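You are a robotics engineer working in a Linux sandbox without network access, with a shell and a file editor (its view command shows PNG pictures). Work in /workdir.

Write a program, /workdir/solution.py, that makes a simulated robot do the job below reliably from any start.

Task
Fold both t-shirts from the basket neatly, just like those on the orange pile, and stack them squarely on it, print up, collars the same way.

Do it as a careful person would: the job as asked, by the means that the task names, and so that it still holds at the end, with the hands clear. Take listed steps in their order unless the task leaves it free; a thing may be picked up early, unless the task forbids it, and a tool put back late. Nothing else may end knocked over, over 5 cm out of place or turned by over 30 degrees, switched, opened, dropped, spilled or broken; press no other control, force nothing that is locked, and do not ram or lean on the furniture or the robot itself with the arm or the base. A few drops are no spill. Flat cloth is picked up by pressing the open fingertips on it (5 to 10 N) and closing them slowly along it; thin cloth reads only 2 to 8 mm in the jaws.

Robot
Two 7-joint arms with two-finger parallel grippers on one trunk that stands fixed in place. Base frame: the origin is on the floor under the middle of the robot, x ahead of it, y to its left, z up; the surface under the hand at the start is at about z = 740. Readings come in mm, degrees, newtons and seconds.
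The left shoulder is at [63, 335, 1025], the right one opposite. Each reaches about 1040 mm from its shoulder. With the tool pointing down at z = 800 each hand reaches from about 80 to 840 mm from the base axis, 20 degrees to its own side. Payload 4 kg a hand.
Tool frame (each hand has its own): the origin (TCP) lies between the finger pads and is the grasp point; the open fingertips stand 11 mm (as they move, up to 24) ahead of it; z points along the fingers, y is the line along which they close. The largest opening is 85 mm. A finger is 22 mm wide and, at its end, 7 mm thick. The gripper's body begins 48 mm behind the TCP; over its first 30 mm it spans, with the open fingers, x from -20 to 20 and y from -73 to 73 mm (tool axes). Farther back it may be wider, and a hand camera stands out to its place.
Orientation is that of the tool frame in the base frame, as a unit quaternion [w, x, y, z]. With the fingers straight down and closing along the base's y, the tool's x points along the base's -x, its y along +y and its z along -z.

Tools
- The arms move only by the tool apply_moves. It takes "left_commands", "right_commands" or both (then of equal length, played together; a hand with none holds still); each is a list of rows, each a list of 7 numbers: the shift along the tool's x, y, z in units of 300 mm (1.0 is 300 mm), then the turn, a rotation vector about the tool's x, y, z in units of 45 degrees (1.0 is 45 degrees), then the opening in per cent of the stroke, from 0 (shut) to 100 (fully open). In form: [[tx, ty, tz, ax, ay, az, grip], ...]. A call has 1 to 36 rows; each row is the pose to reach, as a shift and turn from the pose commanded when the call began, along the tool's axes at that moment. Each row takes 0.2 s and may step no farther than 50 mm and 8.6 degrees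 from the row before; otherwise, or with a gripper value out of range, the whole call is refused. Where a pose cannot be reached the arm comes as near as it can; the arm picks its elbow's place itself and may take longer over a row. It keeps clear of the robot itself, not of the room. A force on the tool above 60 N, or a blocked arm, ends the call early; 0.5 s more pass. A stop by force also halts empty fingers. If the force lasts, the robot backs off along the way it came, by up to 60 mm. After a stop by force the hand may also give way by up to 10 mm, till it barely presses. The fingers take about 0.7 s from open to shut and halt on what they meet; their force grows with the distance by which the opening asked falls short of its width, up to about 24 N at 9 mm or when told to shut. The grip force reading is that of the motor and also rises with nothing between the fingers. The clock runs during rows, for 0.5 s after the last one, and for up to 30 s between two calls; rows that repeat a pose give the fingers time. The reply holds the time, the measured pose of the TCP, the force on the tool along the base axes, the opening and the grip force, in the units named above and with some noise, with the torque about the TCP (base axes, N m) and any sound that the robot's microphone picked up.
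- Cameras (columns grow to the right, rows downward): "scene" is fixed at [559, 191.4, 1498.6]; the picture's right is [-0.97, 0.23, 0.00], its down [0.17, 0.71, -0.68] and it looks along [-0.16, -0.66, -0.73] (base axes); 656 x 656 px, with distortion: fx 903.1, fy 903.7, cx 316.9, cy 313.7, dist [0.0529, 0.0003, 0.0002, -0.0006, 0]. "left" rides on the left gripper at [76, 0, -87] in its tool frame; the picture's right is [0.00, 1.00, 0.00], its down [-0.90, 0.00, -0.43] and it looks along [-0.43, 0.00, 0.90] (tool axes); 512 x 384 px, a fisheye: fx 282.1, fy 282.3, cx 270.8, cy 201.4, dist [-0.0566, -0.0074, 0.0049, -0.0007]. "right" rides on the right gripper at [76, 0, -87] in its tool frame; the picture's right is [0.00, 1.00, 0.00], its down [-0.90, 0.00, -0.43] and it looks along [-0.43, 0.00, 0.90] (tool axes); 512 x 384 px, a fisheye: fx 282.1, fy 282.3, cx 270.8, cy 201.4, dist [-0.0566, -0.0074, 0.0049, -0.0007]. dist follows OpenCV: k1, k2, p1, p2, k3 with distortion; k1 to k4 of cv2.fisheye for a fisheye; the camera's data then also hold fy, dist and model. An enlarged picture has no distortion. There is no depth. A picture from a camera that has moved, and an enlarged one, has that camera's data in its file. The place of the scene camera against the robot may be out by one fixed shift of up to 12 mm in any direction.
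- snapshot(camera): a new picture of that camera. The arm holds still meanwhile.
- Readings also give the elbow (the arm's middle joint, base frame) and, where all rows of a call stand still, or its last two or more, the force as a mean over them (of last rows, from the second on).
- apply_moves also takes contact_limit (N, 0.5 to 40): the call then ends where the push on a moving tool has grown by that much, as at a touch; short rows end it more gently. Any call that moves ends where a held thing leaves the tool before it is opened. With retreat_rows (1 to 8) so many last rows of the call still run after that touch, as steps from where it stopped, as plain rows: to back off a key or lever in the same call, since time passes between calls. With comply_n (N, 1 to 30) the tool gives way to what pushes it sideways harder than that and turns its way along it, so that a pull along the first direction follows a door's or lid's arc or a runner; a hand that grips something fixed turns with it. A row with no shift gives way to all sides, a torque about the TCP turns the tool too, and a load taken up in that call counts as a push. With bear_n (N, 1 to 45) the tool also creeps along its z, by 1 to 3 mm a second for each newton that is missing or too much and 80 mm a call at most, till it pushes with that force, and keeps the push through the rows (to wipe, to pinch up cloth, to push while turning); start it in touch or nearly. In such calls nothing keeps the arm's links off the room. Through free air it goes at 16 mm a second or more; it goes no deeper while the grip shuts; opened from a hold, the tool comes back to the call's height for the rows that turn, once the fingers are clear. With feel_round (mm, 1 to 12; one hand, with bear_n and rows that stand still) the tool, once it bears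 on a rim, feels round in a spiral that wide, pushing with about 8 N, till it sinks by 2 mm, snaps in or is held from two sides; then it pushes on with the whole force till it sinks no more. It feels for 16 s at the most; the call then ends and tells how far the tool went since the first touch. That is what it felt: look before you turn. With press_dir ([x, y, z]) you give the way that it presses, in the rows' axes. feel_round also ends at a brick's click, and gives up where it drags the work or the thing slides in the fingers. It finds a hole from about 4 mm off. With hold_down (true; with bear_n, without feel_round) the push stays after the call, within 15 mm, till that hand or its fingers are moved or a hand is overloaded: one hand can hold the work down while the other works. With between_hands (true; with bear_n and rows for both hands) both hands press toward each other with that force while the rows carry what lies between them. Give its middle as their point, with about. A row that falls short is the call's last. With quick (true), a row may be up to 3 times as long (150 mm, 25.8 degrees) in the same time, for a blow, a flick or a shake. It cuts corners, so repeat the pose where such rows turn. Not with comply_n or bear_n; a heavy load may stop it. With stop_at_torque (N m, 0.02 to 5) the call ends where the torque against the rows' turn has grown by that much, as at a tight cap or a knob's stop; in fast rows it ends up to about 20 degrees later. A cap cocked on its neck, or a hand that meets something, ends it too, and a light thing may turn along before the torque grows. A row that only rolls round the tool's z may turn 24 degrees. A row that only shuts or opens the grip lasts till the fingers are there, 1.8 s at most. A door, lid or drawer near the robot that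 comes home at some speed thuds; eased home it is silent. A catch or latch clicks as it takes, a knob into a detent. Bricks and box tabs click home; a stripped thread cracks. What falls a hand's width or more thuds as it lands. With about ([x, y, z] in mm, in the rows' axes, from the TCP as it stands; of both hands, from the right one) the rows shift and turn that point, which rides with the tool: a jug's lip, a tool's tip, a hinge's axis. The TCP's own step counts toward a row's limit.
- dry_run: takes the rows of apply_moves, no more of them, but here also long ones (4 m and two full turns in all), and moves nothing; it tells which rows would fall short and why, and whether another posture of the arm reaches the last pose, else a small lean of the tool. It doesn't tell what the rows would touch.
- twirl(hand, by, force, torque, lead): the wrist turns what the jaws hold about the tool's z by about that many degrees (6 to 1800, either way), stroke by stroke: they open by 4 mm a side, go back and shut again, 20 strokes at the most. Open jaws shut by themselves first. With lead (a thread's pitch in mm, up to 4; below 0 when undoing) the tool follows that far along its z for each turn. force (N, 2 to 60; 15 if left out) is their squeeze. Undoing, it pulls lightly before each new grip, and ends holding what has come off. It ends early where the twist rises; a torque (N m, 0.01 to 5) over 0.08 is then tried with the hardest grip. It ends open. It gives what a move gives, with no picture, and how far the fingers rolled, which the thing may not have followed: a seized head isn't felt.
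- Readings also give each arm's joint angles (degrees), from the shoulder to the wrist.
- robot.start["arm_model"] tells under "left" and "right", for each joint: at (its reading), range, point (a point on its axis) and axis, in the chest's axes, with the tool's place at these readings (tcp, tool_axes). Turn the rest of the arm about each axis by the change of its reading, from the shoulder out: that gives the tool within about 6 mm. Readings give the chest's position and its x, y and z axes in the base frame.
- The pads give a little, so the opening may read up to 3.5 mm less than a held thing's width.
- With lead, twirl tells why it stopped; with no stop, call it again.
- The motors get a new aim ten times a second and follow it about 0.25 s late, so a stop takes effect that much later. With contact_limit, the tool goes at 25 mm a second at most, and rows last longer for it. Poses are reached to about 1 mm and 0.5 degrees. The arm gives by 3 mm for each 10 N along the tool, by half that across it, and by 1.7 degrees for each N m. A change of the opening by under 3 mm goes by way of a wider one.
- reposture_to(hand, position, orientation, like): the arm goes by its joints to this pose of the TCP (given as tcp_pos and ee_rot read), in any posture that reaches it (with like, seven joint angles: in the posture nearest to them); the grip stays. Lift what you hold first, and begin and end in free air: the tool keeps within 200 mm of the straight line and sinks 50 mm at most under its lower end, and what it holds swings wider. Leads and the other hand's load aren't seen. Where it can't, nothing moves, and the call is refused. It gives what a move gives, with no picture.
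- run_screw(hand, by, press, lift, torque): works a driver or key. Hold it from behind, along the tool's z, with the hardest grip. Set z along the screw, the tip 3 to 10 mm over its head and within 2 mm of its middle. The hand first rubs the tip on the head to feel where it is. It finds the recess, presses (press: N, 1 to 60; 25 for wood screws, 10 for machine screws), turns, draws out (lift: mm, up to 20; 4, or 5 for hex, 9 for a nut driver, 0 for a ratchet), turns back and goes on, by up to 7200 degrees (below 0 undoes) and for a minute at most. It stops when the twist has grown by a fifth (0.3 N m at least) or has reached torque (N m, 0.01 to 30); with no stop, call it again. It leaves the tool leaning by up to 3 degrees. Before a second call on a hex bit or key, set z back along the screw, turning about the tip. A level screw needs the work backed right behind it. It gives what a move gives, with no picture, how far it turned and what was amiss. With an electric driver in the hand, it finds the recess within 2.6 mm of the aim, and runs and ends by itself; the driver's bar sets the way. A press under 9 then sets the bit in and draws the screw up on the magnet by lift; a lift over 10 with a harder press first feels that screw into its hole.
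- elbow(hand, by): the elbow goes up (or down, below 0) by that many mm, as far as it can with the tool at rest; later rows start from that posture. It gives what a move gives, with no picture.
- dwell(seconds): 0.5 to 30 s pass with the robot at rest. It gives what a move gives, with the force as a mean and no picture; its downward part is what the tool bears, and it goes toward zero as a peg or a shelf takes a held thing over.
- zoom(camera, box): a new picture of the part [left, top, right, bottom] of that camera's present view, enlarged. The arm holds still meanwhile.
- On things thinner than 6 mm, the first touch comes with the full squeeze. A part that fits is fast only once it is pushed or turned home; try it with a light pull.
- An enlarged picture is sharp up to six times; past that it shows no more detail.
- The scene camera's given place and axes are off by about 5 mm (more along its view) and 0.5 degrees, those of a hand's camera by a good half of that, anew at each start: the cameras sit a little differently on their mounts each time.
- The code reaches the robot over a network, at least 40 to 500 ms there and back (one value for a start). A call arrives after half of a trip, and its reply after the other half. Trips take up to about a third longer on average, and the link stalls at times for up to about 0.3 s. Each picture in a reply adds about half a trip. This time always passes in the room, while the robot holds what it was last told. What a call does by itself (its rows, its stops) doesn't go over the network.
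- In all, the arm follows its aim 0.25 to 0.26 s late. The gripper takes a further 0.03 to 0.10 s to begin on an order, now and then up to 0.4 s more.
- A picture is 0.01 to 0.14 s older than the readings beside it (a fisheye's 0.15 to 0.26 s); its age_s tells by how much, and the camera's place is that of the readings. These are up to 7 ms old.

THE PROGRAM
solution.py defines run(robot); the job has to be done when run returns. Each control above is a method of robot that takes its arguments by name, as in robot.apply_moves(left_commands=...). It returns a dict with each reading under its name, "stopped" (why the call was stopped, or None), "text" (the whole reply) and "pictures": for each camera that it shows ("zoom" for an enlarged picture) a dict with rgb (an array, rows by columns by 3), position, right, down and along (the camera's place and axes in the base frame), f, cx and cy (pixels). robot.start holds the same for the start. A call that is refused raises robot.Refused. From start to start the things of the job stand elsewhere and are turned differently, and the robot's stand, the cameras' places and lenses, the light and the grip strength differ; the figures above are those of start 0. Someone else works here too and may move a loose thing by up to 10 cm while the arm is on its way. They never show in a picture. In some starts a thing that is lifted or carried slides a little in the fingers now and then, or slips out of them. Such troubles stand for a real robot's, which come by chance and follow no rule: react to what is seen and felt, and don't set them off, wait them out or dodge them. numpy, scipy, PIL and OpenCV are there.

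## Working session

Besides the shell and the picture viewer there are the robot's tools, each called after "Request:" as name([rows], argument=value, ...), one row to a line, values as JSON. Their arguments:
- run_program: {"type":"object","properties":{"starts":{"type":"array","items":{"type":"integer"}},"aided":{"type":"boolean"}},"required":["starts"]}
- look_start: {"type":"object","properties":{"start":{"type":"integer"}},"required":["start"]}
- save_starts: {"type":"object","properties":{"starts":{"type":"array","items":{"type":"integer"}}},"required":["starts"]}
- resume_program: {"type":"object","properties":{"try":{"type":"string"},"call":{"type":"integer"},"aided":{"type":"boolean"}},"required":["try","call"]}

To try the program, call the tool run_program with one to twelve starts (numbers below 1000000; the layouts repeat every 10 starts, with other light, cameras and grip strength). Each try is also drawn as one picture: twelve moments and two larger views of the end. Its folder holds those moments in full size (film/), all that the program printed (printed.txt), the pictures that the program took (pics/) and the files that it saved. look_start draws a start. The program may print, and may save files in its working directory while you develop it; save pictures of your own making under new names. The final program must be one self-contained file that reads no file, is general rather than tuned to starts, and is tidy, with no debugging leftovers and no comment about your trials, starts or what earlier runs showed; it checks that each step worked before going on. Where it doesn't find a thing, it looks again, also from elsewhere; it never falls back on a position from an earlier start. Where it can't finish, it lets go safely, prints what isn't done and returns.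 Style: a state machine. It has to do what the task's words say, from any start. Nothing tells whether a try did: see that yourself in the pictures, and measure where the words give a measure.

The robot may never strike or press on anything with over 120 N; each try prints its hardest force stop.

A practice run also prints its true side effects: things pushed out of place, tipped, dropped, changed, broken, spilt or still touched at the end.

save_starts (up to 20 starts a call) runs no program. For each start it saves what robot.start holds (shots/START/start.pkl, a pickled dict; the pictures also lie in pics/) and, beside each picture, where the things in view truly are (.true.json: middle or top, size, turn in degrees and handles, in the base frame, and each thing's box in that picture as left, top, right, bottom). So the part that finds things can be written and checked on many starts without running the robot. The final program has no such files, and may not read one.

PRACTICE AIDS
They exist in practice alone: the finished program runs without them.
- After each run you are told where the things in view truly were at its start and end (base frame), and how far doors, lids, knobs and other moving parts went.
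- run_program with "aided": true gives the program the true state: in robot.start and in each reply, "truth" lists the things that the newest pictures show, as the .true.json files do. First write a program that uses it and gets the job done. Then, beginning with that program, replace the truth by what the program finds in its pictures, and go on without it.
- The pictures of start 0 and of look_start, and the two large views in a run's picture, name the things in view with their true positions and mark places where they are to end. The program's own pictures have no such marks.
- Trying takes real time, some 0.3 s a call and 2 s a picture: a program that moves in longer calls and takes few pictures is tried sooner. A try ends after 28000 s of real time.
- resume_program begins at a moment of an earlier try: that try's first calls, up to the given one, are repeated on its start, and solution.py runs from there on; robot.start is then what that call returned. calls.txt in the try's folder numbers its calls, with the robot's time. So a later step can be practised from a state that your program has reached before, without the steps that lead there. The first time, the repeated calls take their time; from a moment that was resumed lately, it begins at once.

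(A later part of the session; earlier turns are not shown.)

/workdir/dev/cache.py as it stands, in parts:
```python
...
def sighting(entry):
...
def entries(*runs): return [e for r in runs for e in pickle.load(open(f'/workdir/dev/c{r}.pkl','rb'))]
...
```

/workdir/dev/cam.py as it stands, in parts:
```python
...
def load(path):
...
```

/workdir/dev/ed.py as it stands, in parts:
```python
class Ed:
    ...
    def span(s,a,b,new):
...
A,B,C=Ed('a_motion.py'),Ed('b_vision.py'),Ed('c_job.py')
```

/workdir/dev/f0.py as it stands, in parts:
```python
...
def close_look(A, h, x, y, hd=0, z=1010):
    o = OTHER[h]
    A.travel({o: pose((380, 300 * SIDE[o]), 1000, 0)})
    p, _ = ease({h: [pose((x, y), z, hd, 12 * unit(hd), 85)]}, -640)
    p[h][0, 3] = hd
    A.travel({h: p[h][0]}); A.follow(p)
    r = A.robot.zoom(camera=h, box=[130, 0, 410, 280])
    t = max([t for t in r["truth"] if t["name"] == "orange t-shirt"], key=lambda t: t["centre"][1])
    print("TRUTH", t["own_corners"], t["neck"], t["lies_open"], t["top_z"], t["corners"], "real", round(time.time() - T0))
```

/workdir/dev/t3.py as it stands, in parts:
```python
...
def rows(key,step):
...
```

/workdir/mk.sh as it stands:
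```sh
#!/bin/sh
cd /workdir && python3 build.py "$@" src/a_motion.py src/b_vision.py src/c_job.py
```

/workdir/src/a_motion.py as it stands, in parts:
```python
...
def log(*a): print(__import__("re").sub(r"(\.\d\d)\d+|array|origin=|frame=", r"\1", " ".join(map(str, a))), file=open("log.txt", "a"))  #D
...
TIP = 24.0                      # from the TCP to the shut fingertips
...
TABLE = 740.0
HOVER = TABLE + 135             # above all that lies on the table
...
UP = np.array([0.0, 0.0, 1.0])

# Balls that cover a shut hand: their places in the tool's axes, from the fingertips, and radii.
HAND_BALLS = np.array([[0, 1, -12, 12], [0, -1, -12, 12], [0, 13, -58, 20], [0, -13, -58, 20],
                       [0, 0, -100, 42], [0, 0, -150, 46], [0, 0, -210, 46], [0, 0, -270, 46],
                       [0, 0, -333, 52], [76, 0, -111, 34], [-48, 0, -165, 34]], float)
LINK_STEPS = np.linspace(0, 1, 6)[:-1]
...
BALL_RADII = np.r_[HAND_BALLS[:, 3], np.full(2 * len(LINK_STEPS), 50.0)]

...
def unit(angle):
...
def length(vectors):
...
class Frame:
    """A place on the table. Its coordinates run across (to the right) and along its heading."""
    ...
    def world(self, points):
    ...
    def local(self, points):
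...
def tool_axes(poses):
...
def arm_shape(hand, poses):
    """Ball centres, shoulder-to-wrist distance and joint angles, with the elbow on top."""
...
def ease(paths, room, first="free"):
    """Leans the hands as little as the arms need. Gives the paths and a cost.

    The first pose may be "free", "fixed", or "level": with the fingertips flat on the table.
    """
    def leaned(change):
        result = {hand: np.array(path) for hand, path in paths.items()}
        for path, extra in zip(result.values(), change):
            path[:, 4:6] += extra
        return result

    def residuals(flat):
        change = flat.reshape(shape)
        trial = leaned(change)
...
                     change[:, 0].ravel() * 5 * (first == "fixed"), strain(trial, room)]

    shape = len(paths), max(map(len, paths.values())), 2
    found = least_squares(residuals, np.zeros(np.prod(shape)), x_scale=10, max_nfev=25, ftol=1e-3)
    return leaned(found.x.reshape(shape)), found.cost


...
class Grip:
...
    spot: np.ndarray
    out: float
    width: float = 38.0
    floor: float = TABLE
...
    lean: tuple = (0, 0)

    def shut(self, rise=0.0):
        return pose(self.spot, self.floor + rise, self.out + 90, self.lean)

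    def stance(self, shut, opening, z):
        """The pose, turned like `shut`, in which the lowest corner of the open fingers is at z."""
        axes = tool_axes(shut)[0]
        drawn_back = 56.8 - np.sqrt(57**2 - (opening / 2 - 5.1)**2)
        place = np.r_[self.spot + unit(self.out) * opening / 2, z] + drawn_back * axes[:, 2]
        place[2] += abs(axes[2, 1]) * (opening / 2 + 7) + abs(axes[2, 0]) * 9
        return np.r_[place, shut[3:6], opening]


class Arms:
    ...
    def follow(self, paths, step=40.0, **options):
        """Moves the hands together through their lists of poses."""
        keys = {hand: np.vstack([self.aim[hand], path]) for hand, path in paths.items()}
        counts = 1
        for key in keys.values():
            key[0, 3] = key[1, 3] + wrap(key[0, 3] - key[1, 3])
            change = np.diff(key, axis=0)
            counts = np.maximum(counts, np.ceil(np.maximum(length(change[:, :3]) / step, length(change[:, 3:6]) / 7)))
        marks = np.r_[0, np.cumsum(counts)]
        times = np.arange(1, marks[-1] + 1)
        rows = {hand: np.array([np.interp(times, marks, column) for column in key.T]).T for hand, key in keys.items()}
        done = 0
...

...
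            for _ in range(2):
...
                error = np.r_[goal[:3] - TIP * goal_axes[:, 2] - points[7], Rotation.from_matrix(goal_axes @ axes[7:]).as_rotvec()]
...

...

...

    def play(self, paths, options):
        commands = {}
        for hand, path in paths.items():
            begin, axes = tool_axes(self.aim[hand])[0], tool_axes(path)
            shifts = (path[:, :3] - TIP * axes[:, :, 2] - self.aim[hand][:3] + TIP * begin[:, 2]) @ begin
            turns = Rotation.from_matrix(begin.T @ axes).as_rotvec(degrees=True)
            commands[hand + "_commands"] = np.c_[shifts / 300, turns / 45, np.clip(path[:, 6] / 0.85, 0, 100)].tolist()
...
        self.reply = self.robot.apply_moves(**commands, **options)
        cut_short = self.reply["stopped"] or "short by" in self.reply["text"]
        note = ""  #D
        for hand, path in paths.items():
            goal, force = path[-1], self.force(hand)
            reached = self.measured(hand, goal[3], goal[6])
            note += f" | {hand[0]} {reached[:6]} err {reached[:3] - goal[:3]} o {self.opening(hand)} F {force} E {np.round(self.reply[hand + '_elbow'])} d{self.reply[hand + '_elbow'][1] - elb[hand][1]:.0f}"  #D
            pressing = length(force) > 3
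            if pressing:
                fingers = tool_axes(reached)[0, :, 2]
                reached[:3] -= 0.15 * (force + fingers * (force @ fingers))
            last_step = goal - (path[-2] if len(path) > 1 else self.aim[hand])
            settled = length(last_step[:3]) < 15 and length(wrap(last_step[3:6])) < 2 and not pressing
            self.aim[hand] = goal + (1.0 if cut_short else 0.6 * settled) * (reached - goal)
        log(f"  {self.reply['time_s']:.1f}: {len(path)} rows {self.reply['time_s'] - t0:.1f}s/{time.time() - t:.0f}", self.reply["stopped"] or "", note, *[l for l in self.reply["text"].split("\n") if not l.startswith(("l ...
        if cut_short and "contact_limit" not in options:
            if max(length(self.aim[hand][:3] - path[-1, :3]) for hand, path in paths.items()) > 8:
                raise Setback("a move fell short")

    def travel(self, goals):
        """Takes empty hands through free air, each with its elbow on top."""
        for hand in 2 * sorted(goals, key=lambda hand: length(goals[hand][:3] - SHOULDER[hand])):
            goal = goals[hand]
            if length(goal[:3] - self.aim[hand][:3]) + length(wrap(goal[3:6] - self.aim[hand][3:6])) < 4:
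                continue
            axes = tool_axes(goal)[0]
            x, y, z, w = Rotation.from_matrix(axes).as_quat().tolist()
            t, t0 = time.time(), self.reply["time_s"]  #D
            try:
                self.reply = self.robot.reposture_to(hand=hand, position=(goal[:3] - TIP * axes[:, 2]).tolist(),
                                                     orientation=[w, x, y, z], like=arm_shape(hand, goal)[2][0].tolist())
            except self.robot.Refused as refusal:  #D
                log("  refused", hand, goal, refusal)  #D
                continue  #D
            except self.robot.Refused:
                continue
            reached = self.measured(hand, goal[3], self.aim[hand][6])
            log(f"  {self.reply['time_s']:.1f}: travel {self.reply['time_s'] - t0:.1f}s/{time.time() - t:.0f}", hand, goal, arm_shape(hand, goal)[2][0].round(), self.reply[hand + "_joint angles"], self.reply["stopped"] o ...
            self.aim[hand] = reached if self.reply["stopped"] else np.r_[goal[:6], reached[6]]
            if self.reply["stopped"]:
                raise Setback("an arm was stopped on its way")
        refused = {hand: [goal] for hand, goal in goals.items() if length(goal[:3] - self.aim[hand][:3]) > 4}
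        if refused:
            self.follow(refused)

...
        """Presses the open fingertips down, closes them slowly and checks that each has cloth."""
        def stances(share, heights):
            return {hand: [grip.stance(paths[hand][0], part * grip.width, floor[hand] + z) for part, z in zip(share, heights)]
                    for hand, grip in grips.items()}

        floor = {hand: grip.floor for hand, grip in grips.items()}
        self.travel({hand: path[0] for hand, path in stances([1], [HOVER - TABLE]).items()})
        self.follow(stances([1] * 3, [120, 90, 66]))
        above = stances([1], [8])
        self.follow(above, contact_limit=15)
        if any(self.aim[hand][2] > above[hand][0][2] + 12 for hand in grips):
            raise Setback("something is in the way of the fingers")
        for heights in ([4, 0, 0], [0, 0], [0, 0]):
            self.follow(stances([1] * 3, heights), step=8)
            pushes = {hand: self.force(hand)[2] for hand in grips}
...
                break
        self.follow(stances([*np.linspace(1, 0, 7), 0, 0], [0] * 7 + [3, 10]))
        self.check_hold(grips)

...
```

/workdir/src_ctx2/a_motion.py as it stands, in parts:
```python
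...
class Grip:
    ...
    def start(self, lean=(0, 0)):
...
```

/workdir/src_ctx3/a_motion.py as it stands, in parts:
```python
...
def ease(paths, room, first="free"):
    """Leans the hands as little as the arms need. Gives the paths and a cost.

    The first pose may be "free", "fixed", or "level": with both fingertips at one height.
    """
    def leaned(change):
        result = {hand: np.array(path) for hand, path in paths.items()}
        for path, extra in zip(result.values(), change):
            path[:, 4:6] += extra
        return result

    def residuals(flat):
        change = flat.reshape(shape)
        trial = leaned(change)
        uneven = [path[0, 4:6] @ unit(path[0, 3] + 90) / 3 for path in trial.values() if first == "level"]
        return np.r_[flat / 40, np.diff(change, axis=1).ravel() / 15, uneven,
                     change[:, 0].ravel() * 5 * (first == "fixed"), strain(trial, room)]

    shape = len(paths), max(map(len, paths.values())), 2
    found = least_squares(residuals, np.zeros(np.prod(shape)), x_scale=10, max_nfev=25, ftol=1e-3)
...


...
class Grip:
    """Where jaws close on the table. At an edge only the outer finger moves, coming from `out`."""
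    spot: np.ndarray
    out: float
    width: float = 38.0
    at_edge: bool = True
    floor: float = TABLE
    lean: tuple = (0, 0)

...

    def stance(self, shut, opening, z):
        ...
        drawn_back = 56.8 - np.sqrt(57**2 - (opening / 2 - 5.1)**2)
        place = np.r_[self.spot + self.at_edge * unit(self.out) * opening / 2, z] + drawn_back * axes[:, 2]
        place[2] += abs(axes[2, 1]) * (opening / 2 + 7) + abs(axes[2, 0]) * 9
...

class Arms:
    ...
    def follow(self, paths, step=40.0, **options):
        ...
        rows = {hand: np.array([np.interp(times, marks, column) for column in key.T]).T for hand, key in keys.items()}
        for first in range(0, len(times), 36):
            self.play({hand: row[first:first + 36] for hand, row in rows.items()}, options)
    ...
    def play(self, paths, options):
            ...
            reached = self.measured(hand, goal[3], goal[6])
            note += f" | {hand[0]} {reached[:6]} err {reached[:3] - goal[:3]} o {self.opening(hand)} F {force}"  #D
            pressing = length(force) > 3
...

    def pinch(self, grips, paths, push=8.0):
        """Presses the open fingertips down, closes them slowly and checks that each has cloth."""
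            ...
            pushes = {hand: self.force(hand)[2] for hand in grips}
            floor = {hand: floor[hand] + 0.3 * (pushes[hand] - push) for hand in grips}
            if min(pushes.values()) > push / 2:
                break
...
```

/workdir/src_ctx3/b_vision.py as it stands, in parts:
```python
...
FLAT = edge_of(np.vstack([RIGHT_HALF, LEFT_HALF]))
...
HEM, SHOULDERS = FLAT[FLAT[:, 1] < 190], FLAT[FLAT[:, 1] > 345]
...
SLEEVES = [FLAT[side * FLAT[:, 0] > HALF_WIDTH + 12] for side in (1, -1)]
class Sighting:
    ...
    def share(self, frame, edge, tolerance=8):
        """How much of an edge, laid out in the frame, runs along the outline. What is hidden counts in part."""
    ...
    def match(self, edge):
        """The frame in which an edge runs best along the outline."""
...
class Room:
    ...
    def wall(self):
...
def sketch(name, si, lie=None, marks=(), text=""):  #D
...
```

View /workdir/view/a.png

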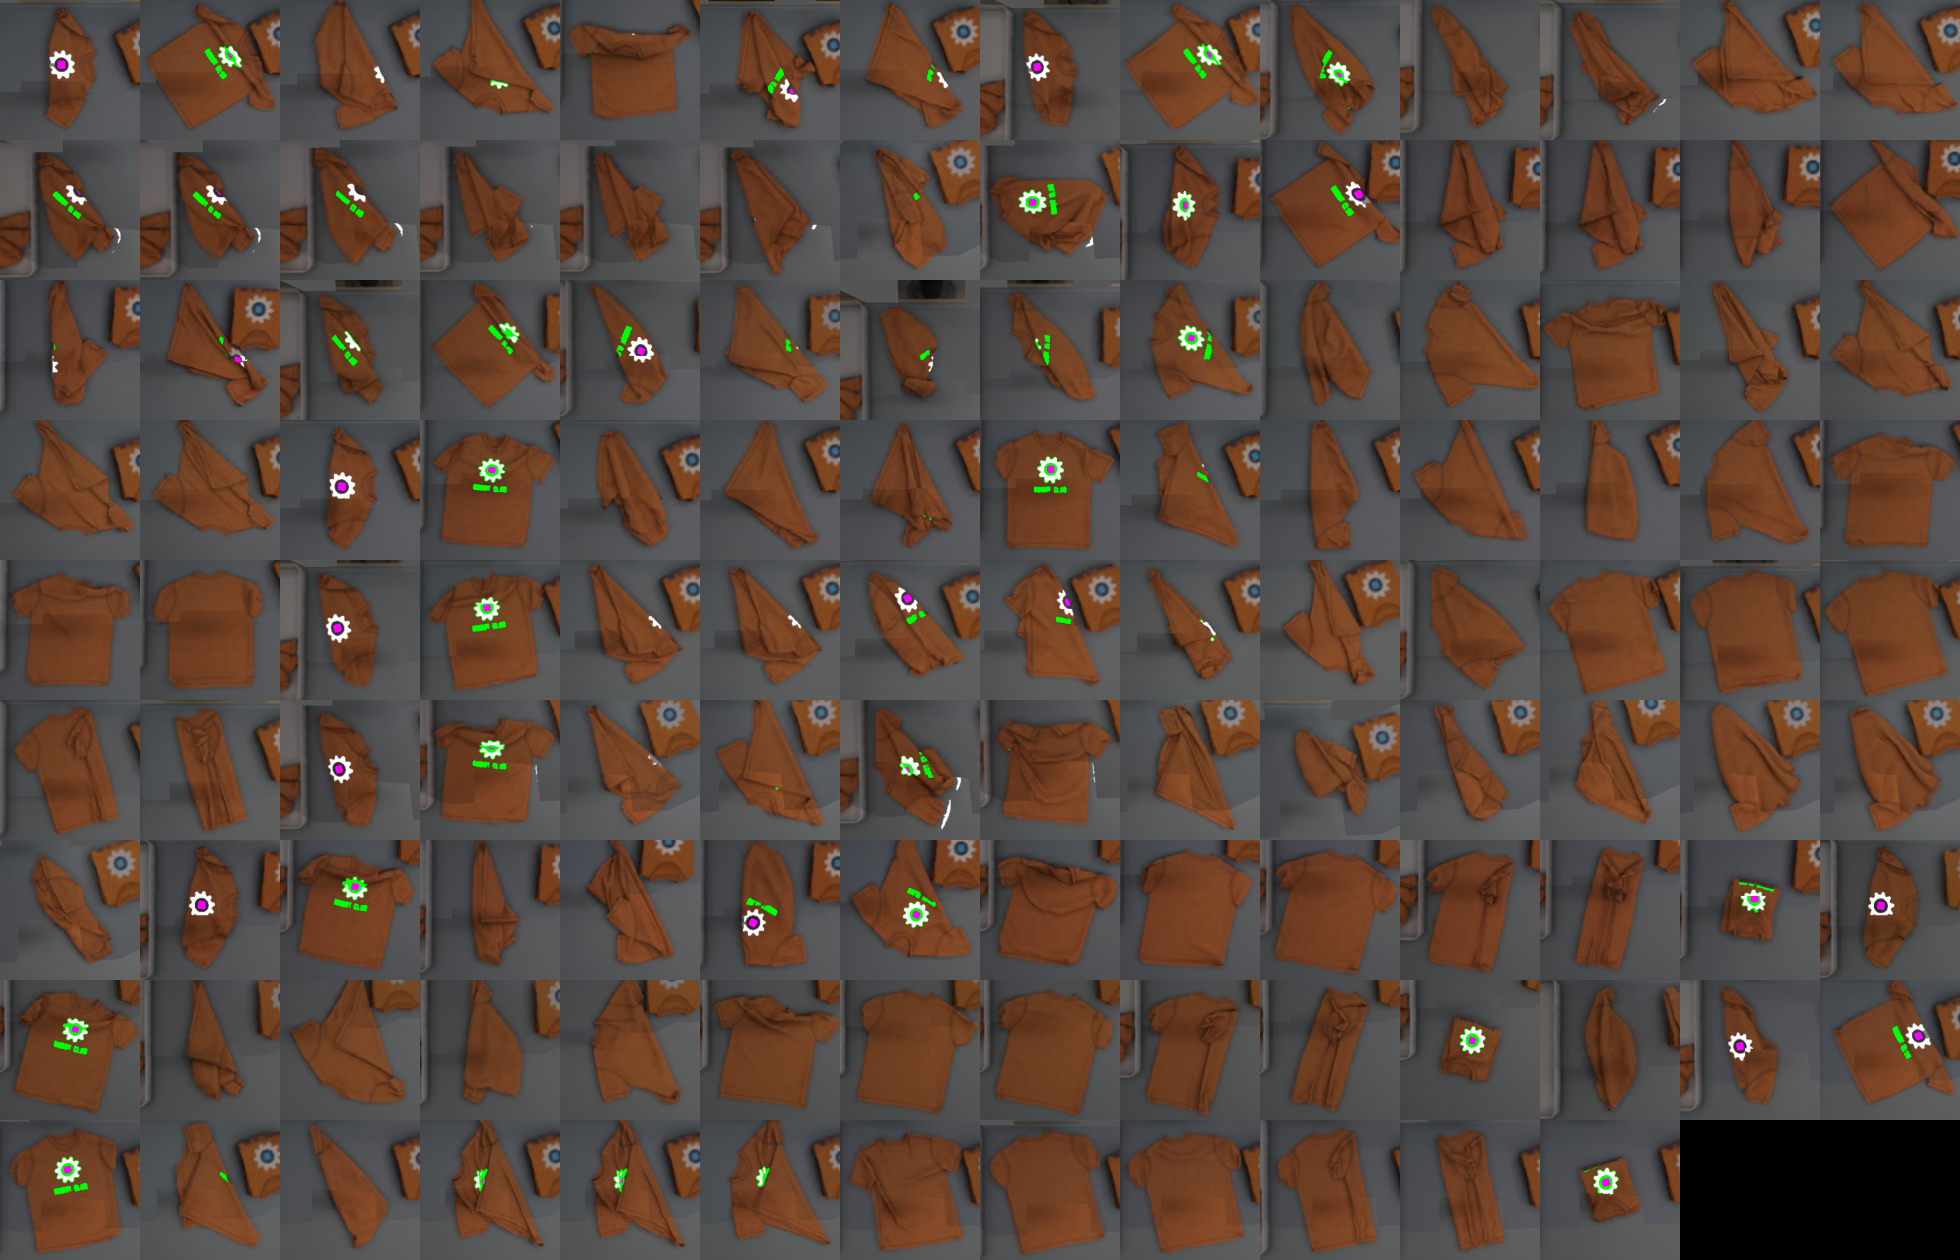

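```bash
cd /workdir && cp -r src src_ctx3 && PYTHONPATH=dev python3 - <<'EOF'
from ed import *
# ---- motion
A('''UP = np.array([0.0, 0.0, 1.0])
''','''ELBOW_ROOM = 105.0              # from the middle of an elbow to the wall
UP = np.array([0.0, 0.0, 1.0])
''')
A('''        uneven = [path[0, 4:6] @ unit(path[0, 3] + 90) / 3 for path in trial.values() if first == "level"]
        return np.r_[flat / 40, np.diff(change, axis=1).ravel() / 15, uneven,''',
'''        tilts = [Frame(0, path[0, 3]).local(path[0, 4:6]) / (3, 12) for path in trial.values() if first == "level"]
        return np.r_[flat / 40, np.diff(change, axis=1).ravel() / 15, np.ravel(tilts),''')
A('''"level": with both fingertips at one height.''','''"level": with the fingertips flat on the table.''')
A('''"""Where jaws close on the table. At an edge only the outer finger moves, coming from `out`."""''','''"""Where jaws close on cloth: one finger stays on the spot, the other comes from the heading `out`."""''')
A('''    at_edge: bool = True
    floor: float = TABLE
''','''    floor: float = TABLE
    push: float = 8.0
''')
A('self.at_edge * unit(self.out)','unit(self.out)')
A.span('        for first in range(0, len(times), 36):','    def play(','''        done = 0
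        while done < len(times):
            ahead = {hand: row[done:done + 36] for hand, row in rows.items()}
            count = min(self.rows_clear_of_wall(hand, path) for hand, path in ahead.items())
            self.play({hand: path[:count] for hand, path in ahead.items()}, options)
            done = len(times) if self.reply["stopped"] else done + count

    def elbow_track(self, hand, path):
        """Where the elbow goes as the arm follows a path with the least motion of its joints."""
        model, track = self.robot.start["arm_model"][hand], []
        turns = np.radians(np.subtract(self.reply[hand + "_joint angles"], model["at"]))
        for goal, goal_axes in zip(path, tool_axes(path)):
            for _ in range(2):
                points = np.vstack([model["point"], model["tcp"]]) + self.robot.start["chest position"]
                axes = np.vstack([model["axis"], model["tool_axes"]])
                for joint, angle in enumerate(turns):
                    turn = Rotation.from_rotvec(angle * axes[joint]).as_matrix().T
                    points[joint:], axes[joint:] = points[joint] + (points[joint:] - points[joint]) @ turn, axes[joint:] @ turn
                error = np.r_[goal[:3] - TIP * goal_axes[:, 2] - points[7], Rotation.from_matrix(goal_axes @ axes[7:]).as_rotvec()]
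                turns += np.linalg.pinv(np.c_[np.cross(axes[:7], points[7] - points[:7]), axes[:7]].T) @ error
            track.append(points[3])
        return np.array(track)

    def rows_clear_of_wall(self, hand, path):
        """How many rows can be played before the elbow swings out to the wall; raises it if that helps."""
        def first_crowded():
            limit = np.minimum(self.room.wall() + ELBOW_ROOM, arm_shape(hand, path)[0][:, ELBOW_BALL, 1] - 25)
            return np.r_[self.elbow_track(hand, path)[:, 1] < limit, True].argmax()

        if self.room.basket is None or first_crowded() == len(path):
            return len(path)
        if self.reply[hand + "_elbow"][1] < arm_shape(hand, self.aim[hand])[0][0, ELBOW_BALL, 1] - 40:
            log("  elbow up", hand, self.reply[hand + "_elbow"], first_crowded(), len(path))  #D
            self.reply = self.robot.elbow(hand=hand, by=200)
        return min(len(path), max(2, first_crowded()))

''')
A('''BALL_RADII = ''','''ELBOW_BALL = len(HAND_BALLS) + len(LINK_STEPS)
BALL_RADII = ''')
A('''        t, t0 = time.time(), self.reply["time_s"]  #D
        self.reply = self.robot.apply_moves''','''        t, t0, elb = time.time(), self.reply["time_s"], {h: self.elbow_track(h, p)[-1] for h, p in paths.items()}  #D
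        self.reply = self.robot.apply_moves''')
A(''' F {force}"  #D''',''' F {force} E {np.round(self.reply[hand + '_elbow'])} d{self.reply[hand + '_elbow'][1] - elb[hand][1]:.0f}"  #D''')
A('def pinch(self, grips, paths, push=8.0):','def pinch(self, grips, paths):')
A('''        self.travel({hand: path[0] for hand, path in stances([1], [HOVER - TABLE]).items()})''','''        self.travel({hand: path[0] for hand, path in stances([1], [HOVER - TABLE]).items()})''')
A('''            floor = {hand: floor[hand] + 0.3 * (pushes[hand] - push) for hand in grips}
            if min(pushes.values()) > push / 2:''','''            floor = {hand: floor[hand] + 0.3 * (pushes[hand] - grip.push) for hand, grip in grips.items()}
            if all(pushes[hand] > grip.push - 4 for hand, grip in grips.items()):''')
EOF
cat dev/ed.py; grep -n "def play" -B3 src/a_motion.py; python3 -c "
import pickle; s=pickle.load(open('shots/5/start.pkl','rb')); print([k for k in s]); print(s['chest position'], s['arm_model']['left']['tool_axes'], s['arm_model'].keys())"; cat dev/fake.py
```

```text
class Ed:
    def __init__(s,p): s.p='/workdir/src/'+p; s.t=open(s.p).read()
    def __call__(s,a,b):
        assert s.t.count(a)==1,(s.t.count(a),a)
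        s.t=s.t.replace(a,b); s.save()
    def span(s,a,b,new):
        assert s.t.count(a)==1,(s.t.count(a),a)
        i=s.t.index(a); j=s.t.index(b,i); s.t=s.t[:i]+new+s.t[j:]; s.save()
    def save(s): open(s.p,'w').write(s.t)
A,B,C=Ed('a_motion.py'),Ed('b_vision.py'),Ed('c_job.py')
284-            self.reply = self.robot.elbow(hand=hand, by=200)
285-        return min(len(path), max(2, first_crowded()))
286-
287:    def play(self, paths, options):
['stopped', 'text', 'time_s', 'left_tcp_pos', 'left_ee_rot', 'left_ft_force', 'left_ft_torque', 'left_opening', 'left_finger_force', 'left_joint angles', 'left_elbow', 'right_tcp_pos', 'right_ee_rot', 'right_ft_force', 'right_ft_torque', 'right_opening', 'right_finger_force', 'right_joint angles', 'right_elbow', 'chest position', 'chest axes', 'pictures', 'arm_model']
[-0.0, -0.1, 1024.7] [[-1.0, -0.0008, -0.0003], [-0.0008, 1.0, -0.0004], [0.0003, -0.0004, -1.0]] dict_keys(['left', 'right'])
import sys,os,json,glob,time; sys.path[:0]=['/workdir','/workdir/dev']
import solution as S; from solution import *
LAY=[(460,-475,386,256,24),(605,-424,521,285,22),(618,-322,520,342,21),(519,-426,423,188,-3),(561,-373,490,315,2),(456,-479,407,216,20),(517,-425,457,284,15),(462,-368,354,250,6),(612,-424,517,270,11),(614,-323,555,379,16)]
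class Fake:
    class Refused(Exception): pass
    def __init__(s,n,flip):
        bx,by,px,py,ph=LAY[n]; s.B=Frame(np.array([bx,by],float),0); s.P=Frame(np.array([px,py],float),ph); s.edge=bx-274
        s.p={'left':np.array([376.,-11,1031]),'right':np.array([402.,-400,1047])}; s.R={h:np.diag([-1.,1,-1]) for h in HANDS}; s.o={h:85 for h in HANDS}
        s.t=0; s.inb=[120,-120]; s.shape=None; s.logo=None; s.top=782; s.flip=flip; s.start=s.rep()
    def rep(s,**k):
        r=dict(time_s=s.t,stopped=None,text='',**k)
        for h in HANDS:
            x,y,z,w=Rotation.from_matrix(s.R[h]).as_quat()
            r.update({h+'_tcp_pos':s.p[h].tolist(),h+'_ee_rot':[w,x,y,z],h+'_opening':max(s.o[h],3),h+'_ft_force':[0,0,0],h+'_joint angles':[]})
        return r
    def apply_moves(s,**k):
        for h in HANDS:
            c=k.get(h+'_commands')
            if c is None: continue
            c=np.array(c); assert len(c)<=36
            d=length(np.diff(np.vstack([np.zeros(3),c[:,:3]*300]),axis=0)).max(); r=Rotation.from_rotvec(np.vstack([np.zeros(3),c[:,3:6]*45]),degrees=True)
            a=np.degrees((r[:-1].inv()*r[1:]).magnitude().max()); q=3 if k.get('quick') else 1; assert d<=50*q and a<=8.6*q,(d,a)
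            s.p[h]=s.p[h]+s.R[h]@c[-1,:3]*300; s.R[h]=s.R[h]@r[-1].as_matrix(); s.o[h]=c[-1,6]*.85; n=len(c)
        s.t+=.2*n+.8; return s.rep()
    def reposture_to(s,hand,position,orientation,like):
        w,x,y,z=orientation; s.p[hand]=np.array(position); s.R[hand]=Rotation.from_quat([x,y,z,w]).as_matrix(); s.t+=3; return s.rep()
    def zoom(s,camera,box): return s.rep(pictures={'zoom':s.snapshot(camera)['pictures'][camera]})
    def dwell(s,seconds): return s.rep()
    def snapshot(s,camera):
        if camera=='scene': return s.rep(pictures={camera:None})
        R=s.R[camera]; pic=dict(position=s.p[camera]+R@[76,0,-87],right=R[:,1],down=R@[-.903,0,-.43],along=R@[-.43,0,.903],f=282,fy=282,cx=270,cy=201,dist=[0,0,0,0],model='fisheye')
        v,u=np.indices((384,512)); x,y=(u-270)/282,(v-201)/282; th=np.hypot(x,y)+1e-9
        ray=(np.sin(th)/th*x)[...,None]*pic['right']+(np.sin(th)/th*y)[...,None]*pic['down']+np.cos(th)[...,None]*pic['along']
        at=lambda z:(pic['position']+ray*((z-pic['position'][2])/np.minimum(ray[...,2],-1e-3))[...,None])[...,:2]
        im=np.zeros((384,512,3),'u1')+np.array([130,140,145],'u1'); T=at(740); O=(190,100,40)
        im[(T[...,0]<s.edge+14)&(T[...,0]>s.edge)]=(170,150,110)
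        for a in s.inb:
            q=s.B.local(at(750)); im[(length(q-[0,a])<85)|(box_distance(q-[-np.sign(a)*55,a*.55],(45,60))<0)]=O
        if s.shape: im[s.shape(at(746))<0]=O
        if s.logo is not None: im[length(at(746)-s.logo)<45]=(220,220,230)
        im[np.abs(box_distance(s.B.local(at(790)),(274,494)))<3]=230
        im[box_distance(s.P.local(at(s.top)),(180,212))<0]=O; im[length(s.P.local(at(s.top))-[0,-33])<45]=(220,220,230)
        pic['rgb']=im; return s.rep(pictures={camera:pic})
import types
OLD=types.ModuleType('old'); sys.modules['old']=OLD; exec(open('/workdir/src_ctx2/a_motion.py').read()+open('/workdir/src_ctx2/b_vision.py').read(),OLD.__dict__); Lie=OLD.Lie
orig=S.Job.let_go
def let_go(job,ways,*a,**k):
    f=job.robot; A={h:job.arms.aim[h][:2].copy() for h in ways}; n=job.last.__name__; f.logo=None
    if n in('fetch','draw_out'):
        if n=='fetch': f.inb.remove(min(f.inb,key=lambda a:length(f.B.world([0,a])-job.held[0])))
        (h,p),=A.items(); F=Frame(p,heading(-ways[h])); Rg=OLD.Region.mirrored([(10,-20),(60,100),(90,330),(8,490)]); f.shape=lambda q:Rg(F.local(q))
    elif n=='stretch':
        d=heading(A['right']-A['left']); F=Frame(0,d+51); F.origin=A['left']-20*unit(d)-F.way(-160,0); L=Lie(F,-51,-100.7); f.shape=L.distance
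        if os.environ.get('T'): F=Frame((A['left']+A['right'])/2,d-90); F=Frame(F.world([0,-310]),F.angle); f.shape=Lie(F,90,330).distance
        if f.flip: f.logo=F.world([0,288])
    elif n.startswith('spread'):
        F=Frame((A['left']+A['right'])/2,heading(A['left']-A['right'])+90); f.F=Frame(F.world([0,-347 if 'should' in n else -20]),F.angle); f.shape=Lie(f.F).distance; f.k=0
        if f.flip==2: f.logo=f.F.world([0,288]); f.flip=3
        elif f.flip==3: f.logo=f.F.world([0,288]); f.flip=0
    elif n=='fold_side':
        f.k+=1; f.shape=Lie(f.F,0,84).distance if f.k==1 else lambda q:box_distance(f.F.local(q)-[0,215],(170,430))
    elif n=='fold_in_half':
        F=Frame((A['left']+A['right'])/2,f.F.angle); f.shape=lambda q:box_distance(F.local(q)-[0,70],(178,215)); f.logo=F.world([0,103])
    else: f.shape=None; f.top+=21
    return orig(job,ways,*a,**k)
S.Job.let_go=let_go
if __name__=='__main__':
  for a in sys.argv[1:]:
    n,flip=int(a[0]),int(a[1]); d=f'/tmp/fake{a}'; os.system(f'rm -rf {d}; mkdir {d}'); os.chdir(d); S.TRACE.clear(); S.LIMIT=1e9; S.T0=time.time(); S.SHIRTS=int(a[2]) if len(a)>2 else 1; S.MOST_STEPS=24*S.SHIRTS
    print(a,end=' '); S.run(Fake(n,flip))
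```

```bash
cd /workdir && ./mk.sh && cat >> dev/cache.py <<'EOF'
_T={}
def truth(entry,si):
    d=entry[0][0].split('/pics')[0]
    if d not in _T: _T[d]=[t for t in (ast.literal_eval(l[l.index('{'):]) for l in set(open(d+'/truth.txt'))) if 'lies_open' in t]
    return min(_T[d],key=lambda t:np.abs(si.region(np.array(t['corners'])[:,:2])).sum()+np.maximum(si.region(np.array(t['own_corners'])[:,:2]),0).sum()+length(si.region.centre-t['centre'][:2])/3+abs(t['lies_open']*145000-si.region.area)/500)
EOF
cat > /tmp/t5.py <<'EOF'
import sys; sys.path[:0]=['/workdir/dev']
from cache import *
ims=[]
HEMS=[FLAT[FLAT[:,1]<np.where(s*FLAT[:,0]>0,150,20)] for s in (1,-1)]
for e in entries('017','018'):
    R,si=sighting(e)
    if not si or si.region.area>95000: continue
    t=truth(e,si); oc=np.array(t['own_corners'])[:,:2]
    f,ed=max(((si.match(h),h) for h in HEMS),key=lambda x:si.share(*x)); sh=si.share(f,ed)
    if sh<0.8: continue
    c=f.world([[160,0],[-160,0]]); err=min(length(c-oc[:2]).max(),length(c-oc[1::-1]).max())
    top=max(si.share(si.match(x),x) for x in (np.vstack([SHOULDERS,s]) for s in SLEEVES))
    over=(np.abs(f.local(si.region.points)[f.local(si.region.points)[:,1]<30,0])).max()-160
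    im=sketch(None,si,f,oc[:2])[15:415,70:450].copy(); cv2.putText(im,'%.2f e%d t%.2f o%d'%(sh,err,top,over),(2,392),0,1,(0,255,0) if err<50 else (0,0,255),2); ims.append((sh,cv2.resize(im,(190,200),interpolation=cv2.INTER_AREA)))
ims=[i for _,i in sorted(ims,key=lambda x:-x[0])]
while len(ims)%10: ims.append(ims[0]*0)
cv2.imwrite('/workdir/view/a.png',np.vstack([np.hstack(ims[i:i+10]) for i in range(0,len(ims),10)]))
EOF
time python3 /tmp/t5.py
```

```text
real	1m20.903s
user	1m19.881s
sys	0m1.651s
```

View /workdir/view/a.png

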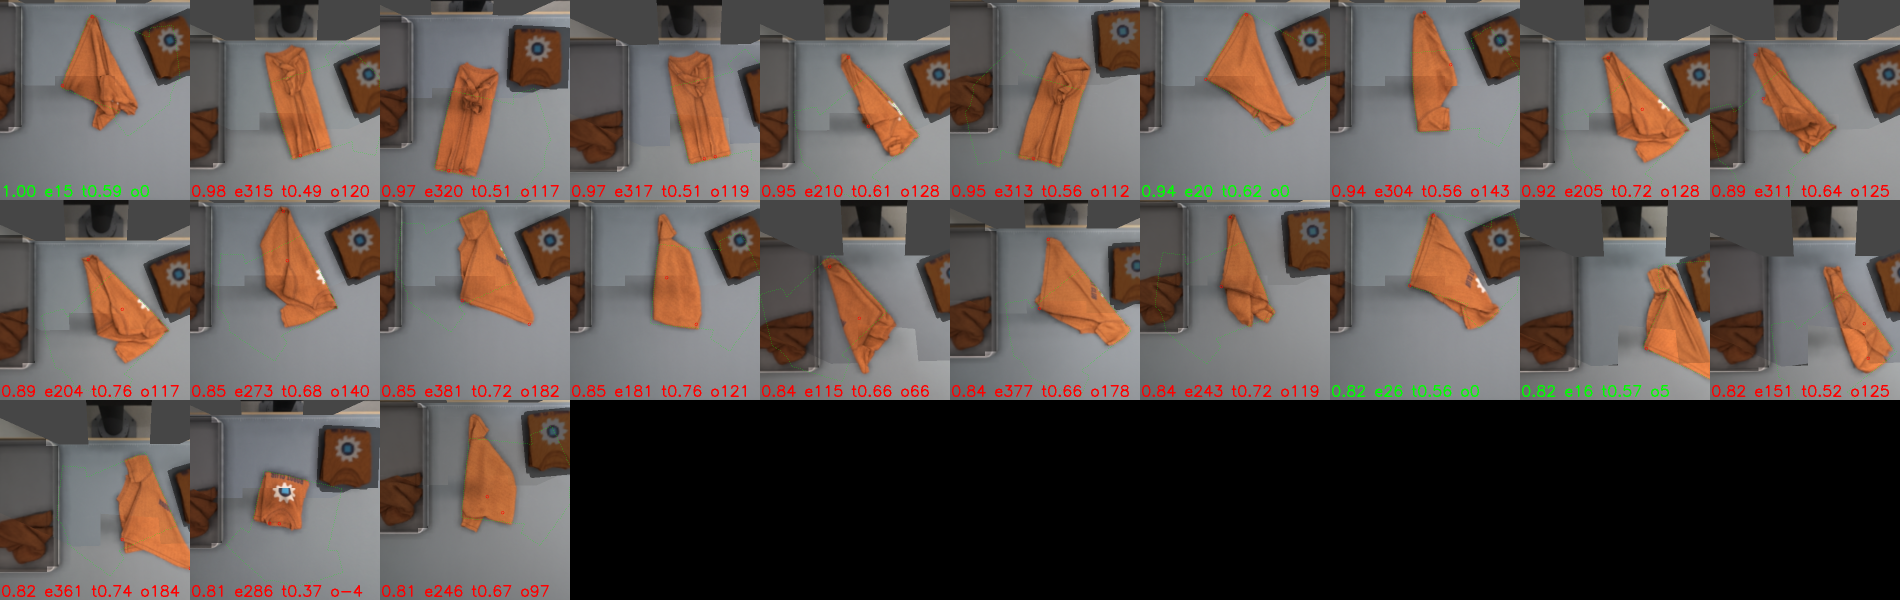

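```bash
cd /workdir && cat > /tmp/t5.py <<'EOF'
import sys; sys.path[:0]=['/workdir/dev']
from cache import *
ims=[]
EDGE=FLAT[FLAT[:,1]<1]
def find_hem(self):
    found=[(0,None,0,0)]
    for angle in range(0,360,2):
        points=Frame(0,angle).local(self.region.outline)
        depth=points[:,1]-points[:,1].min()
        near,deeper=points[depth<25,0],points[depth<70,0]
        if abs(np.ptp(near)-315)<22 and np.ptp(deeper)<np.ptp(near)+25:
            frame=Frame(Frame(0,angle).world([(near.min()+near.max())/2,np.median(points[depth<25,1])]),angle)
            found.append((self.share(frame,EDGE),frame,np.ptp(near),np.ptp(deeper)))
    return max(found,key=lambda e:e[0])
for e in entries('017','018'):
    R,si=sighting(e)
    if not si: continue
    t=truth(e,si); oc=np.array(t['own_corners'])[:,:2]
    sh,f,a,b=find_hem(si); real=length(oc[0]-oc[1])>280 and (si.region(oc[:2])>-20).all()
    if sh<0.6 and not real: continue
    err=999
    if f: c=f.world([[160,0],[-160,0]]); err=min(length(c-oc[:2]).max(),length(c-oc[1::-1]).max())
    im=sketch(None,si,f,oc[:2])[15:415,70:450].copy(); cv2.putText(im,'%.2f e%d %d %d'%(sh,err,a,b-a),(2,392),0,1.1,(0,255,0) if err<50 else (0,0,255),2); ims.append((sh,cv2.resize(im,(152,160),interpolation=cv2.INTER_AREA)))
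ims=[i for _,i in sorted(ims,key=lambda x:-x[0])]
while len(ims)%12: ims.append(ims[0]*0)
cv2.imwrite('/workdir/view/a.png',np.vstack([np.hstack(ims[i:i+12]) for i in range(0,len(ims),12)]))
EOF
time python3 /tmp/t5.py
```

```text
real	0m45.080s
user	0m44.819s
sys	0m1.298s
```

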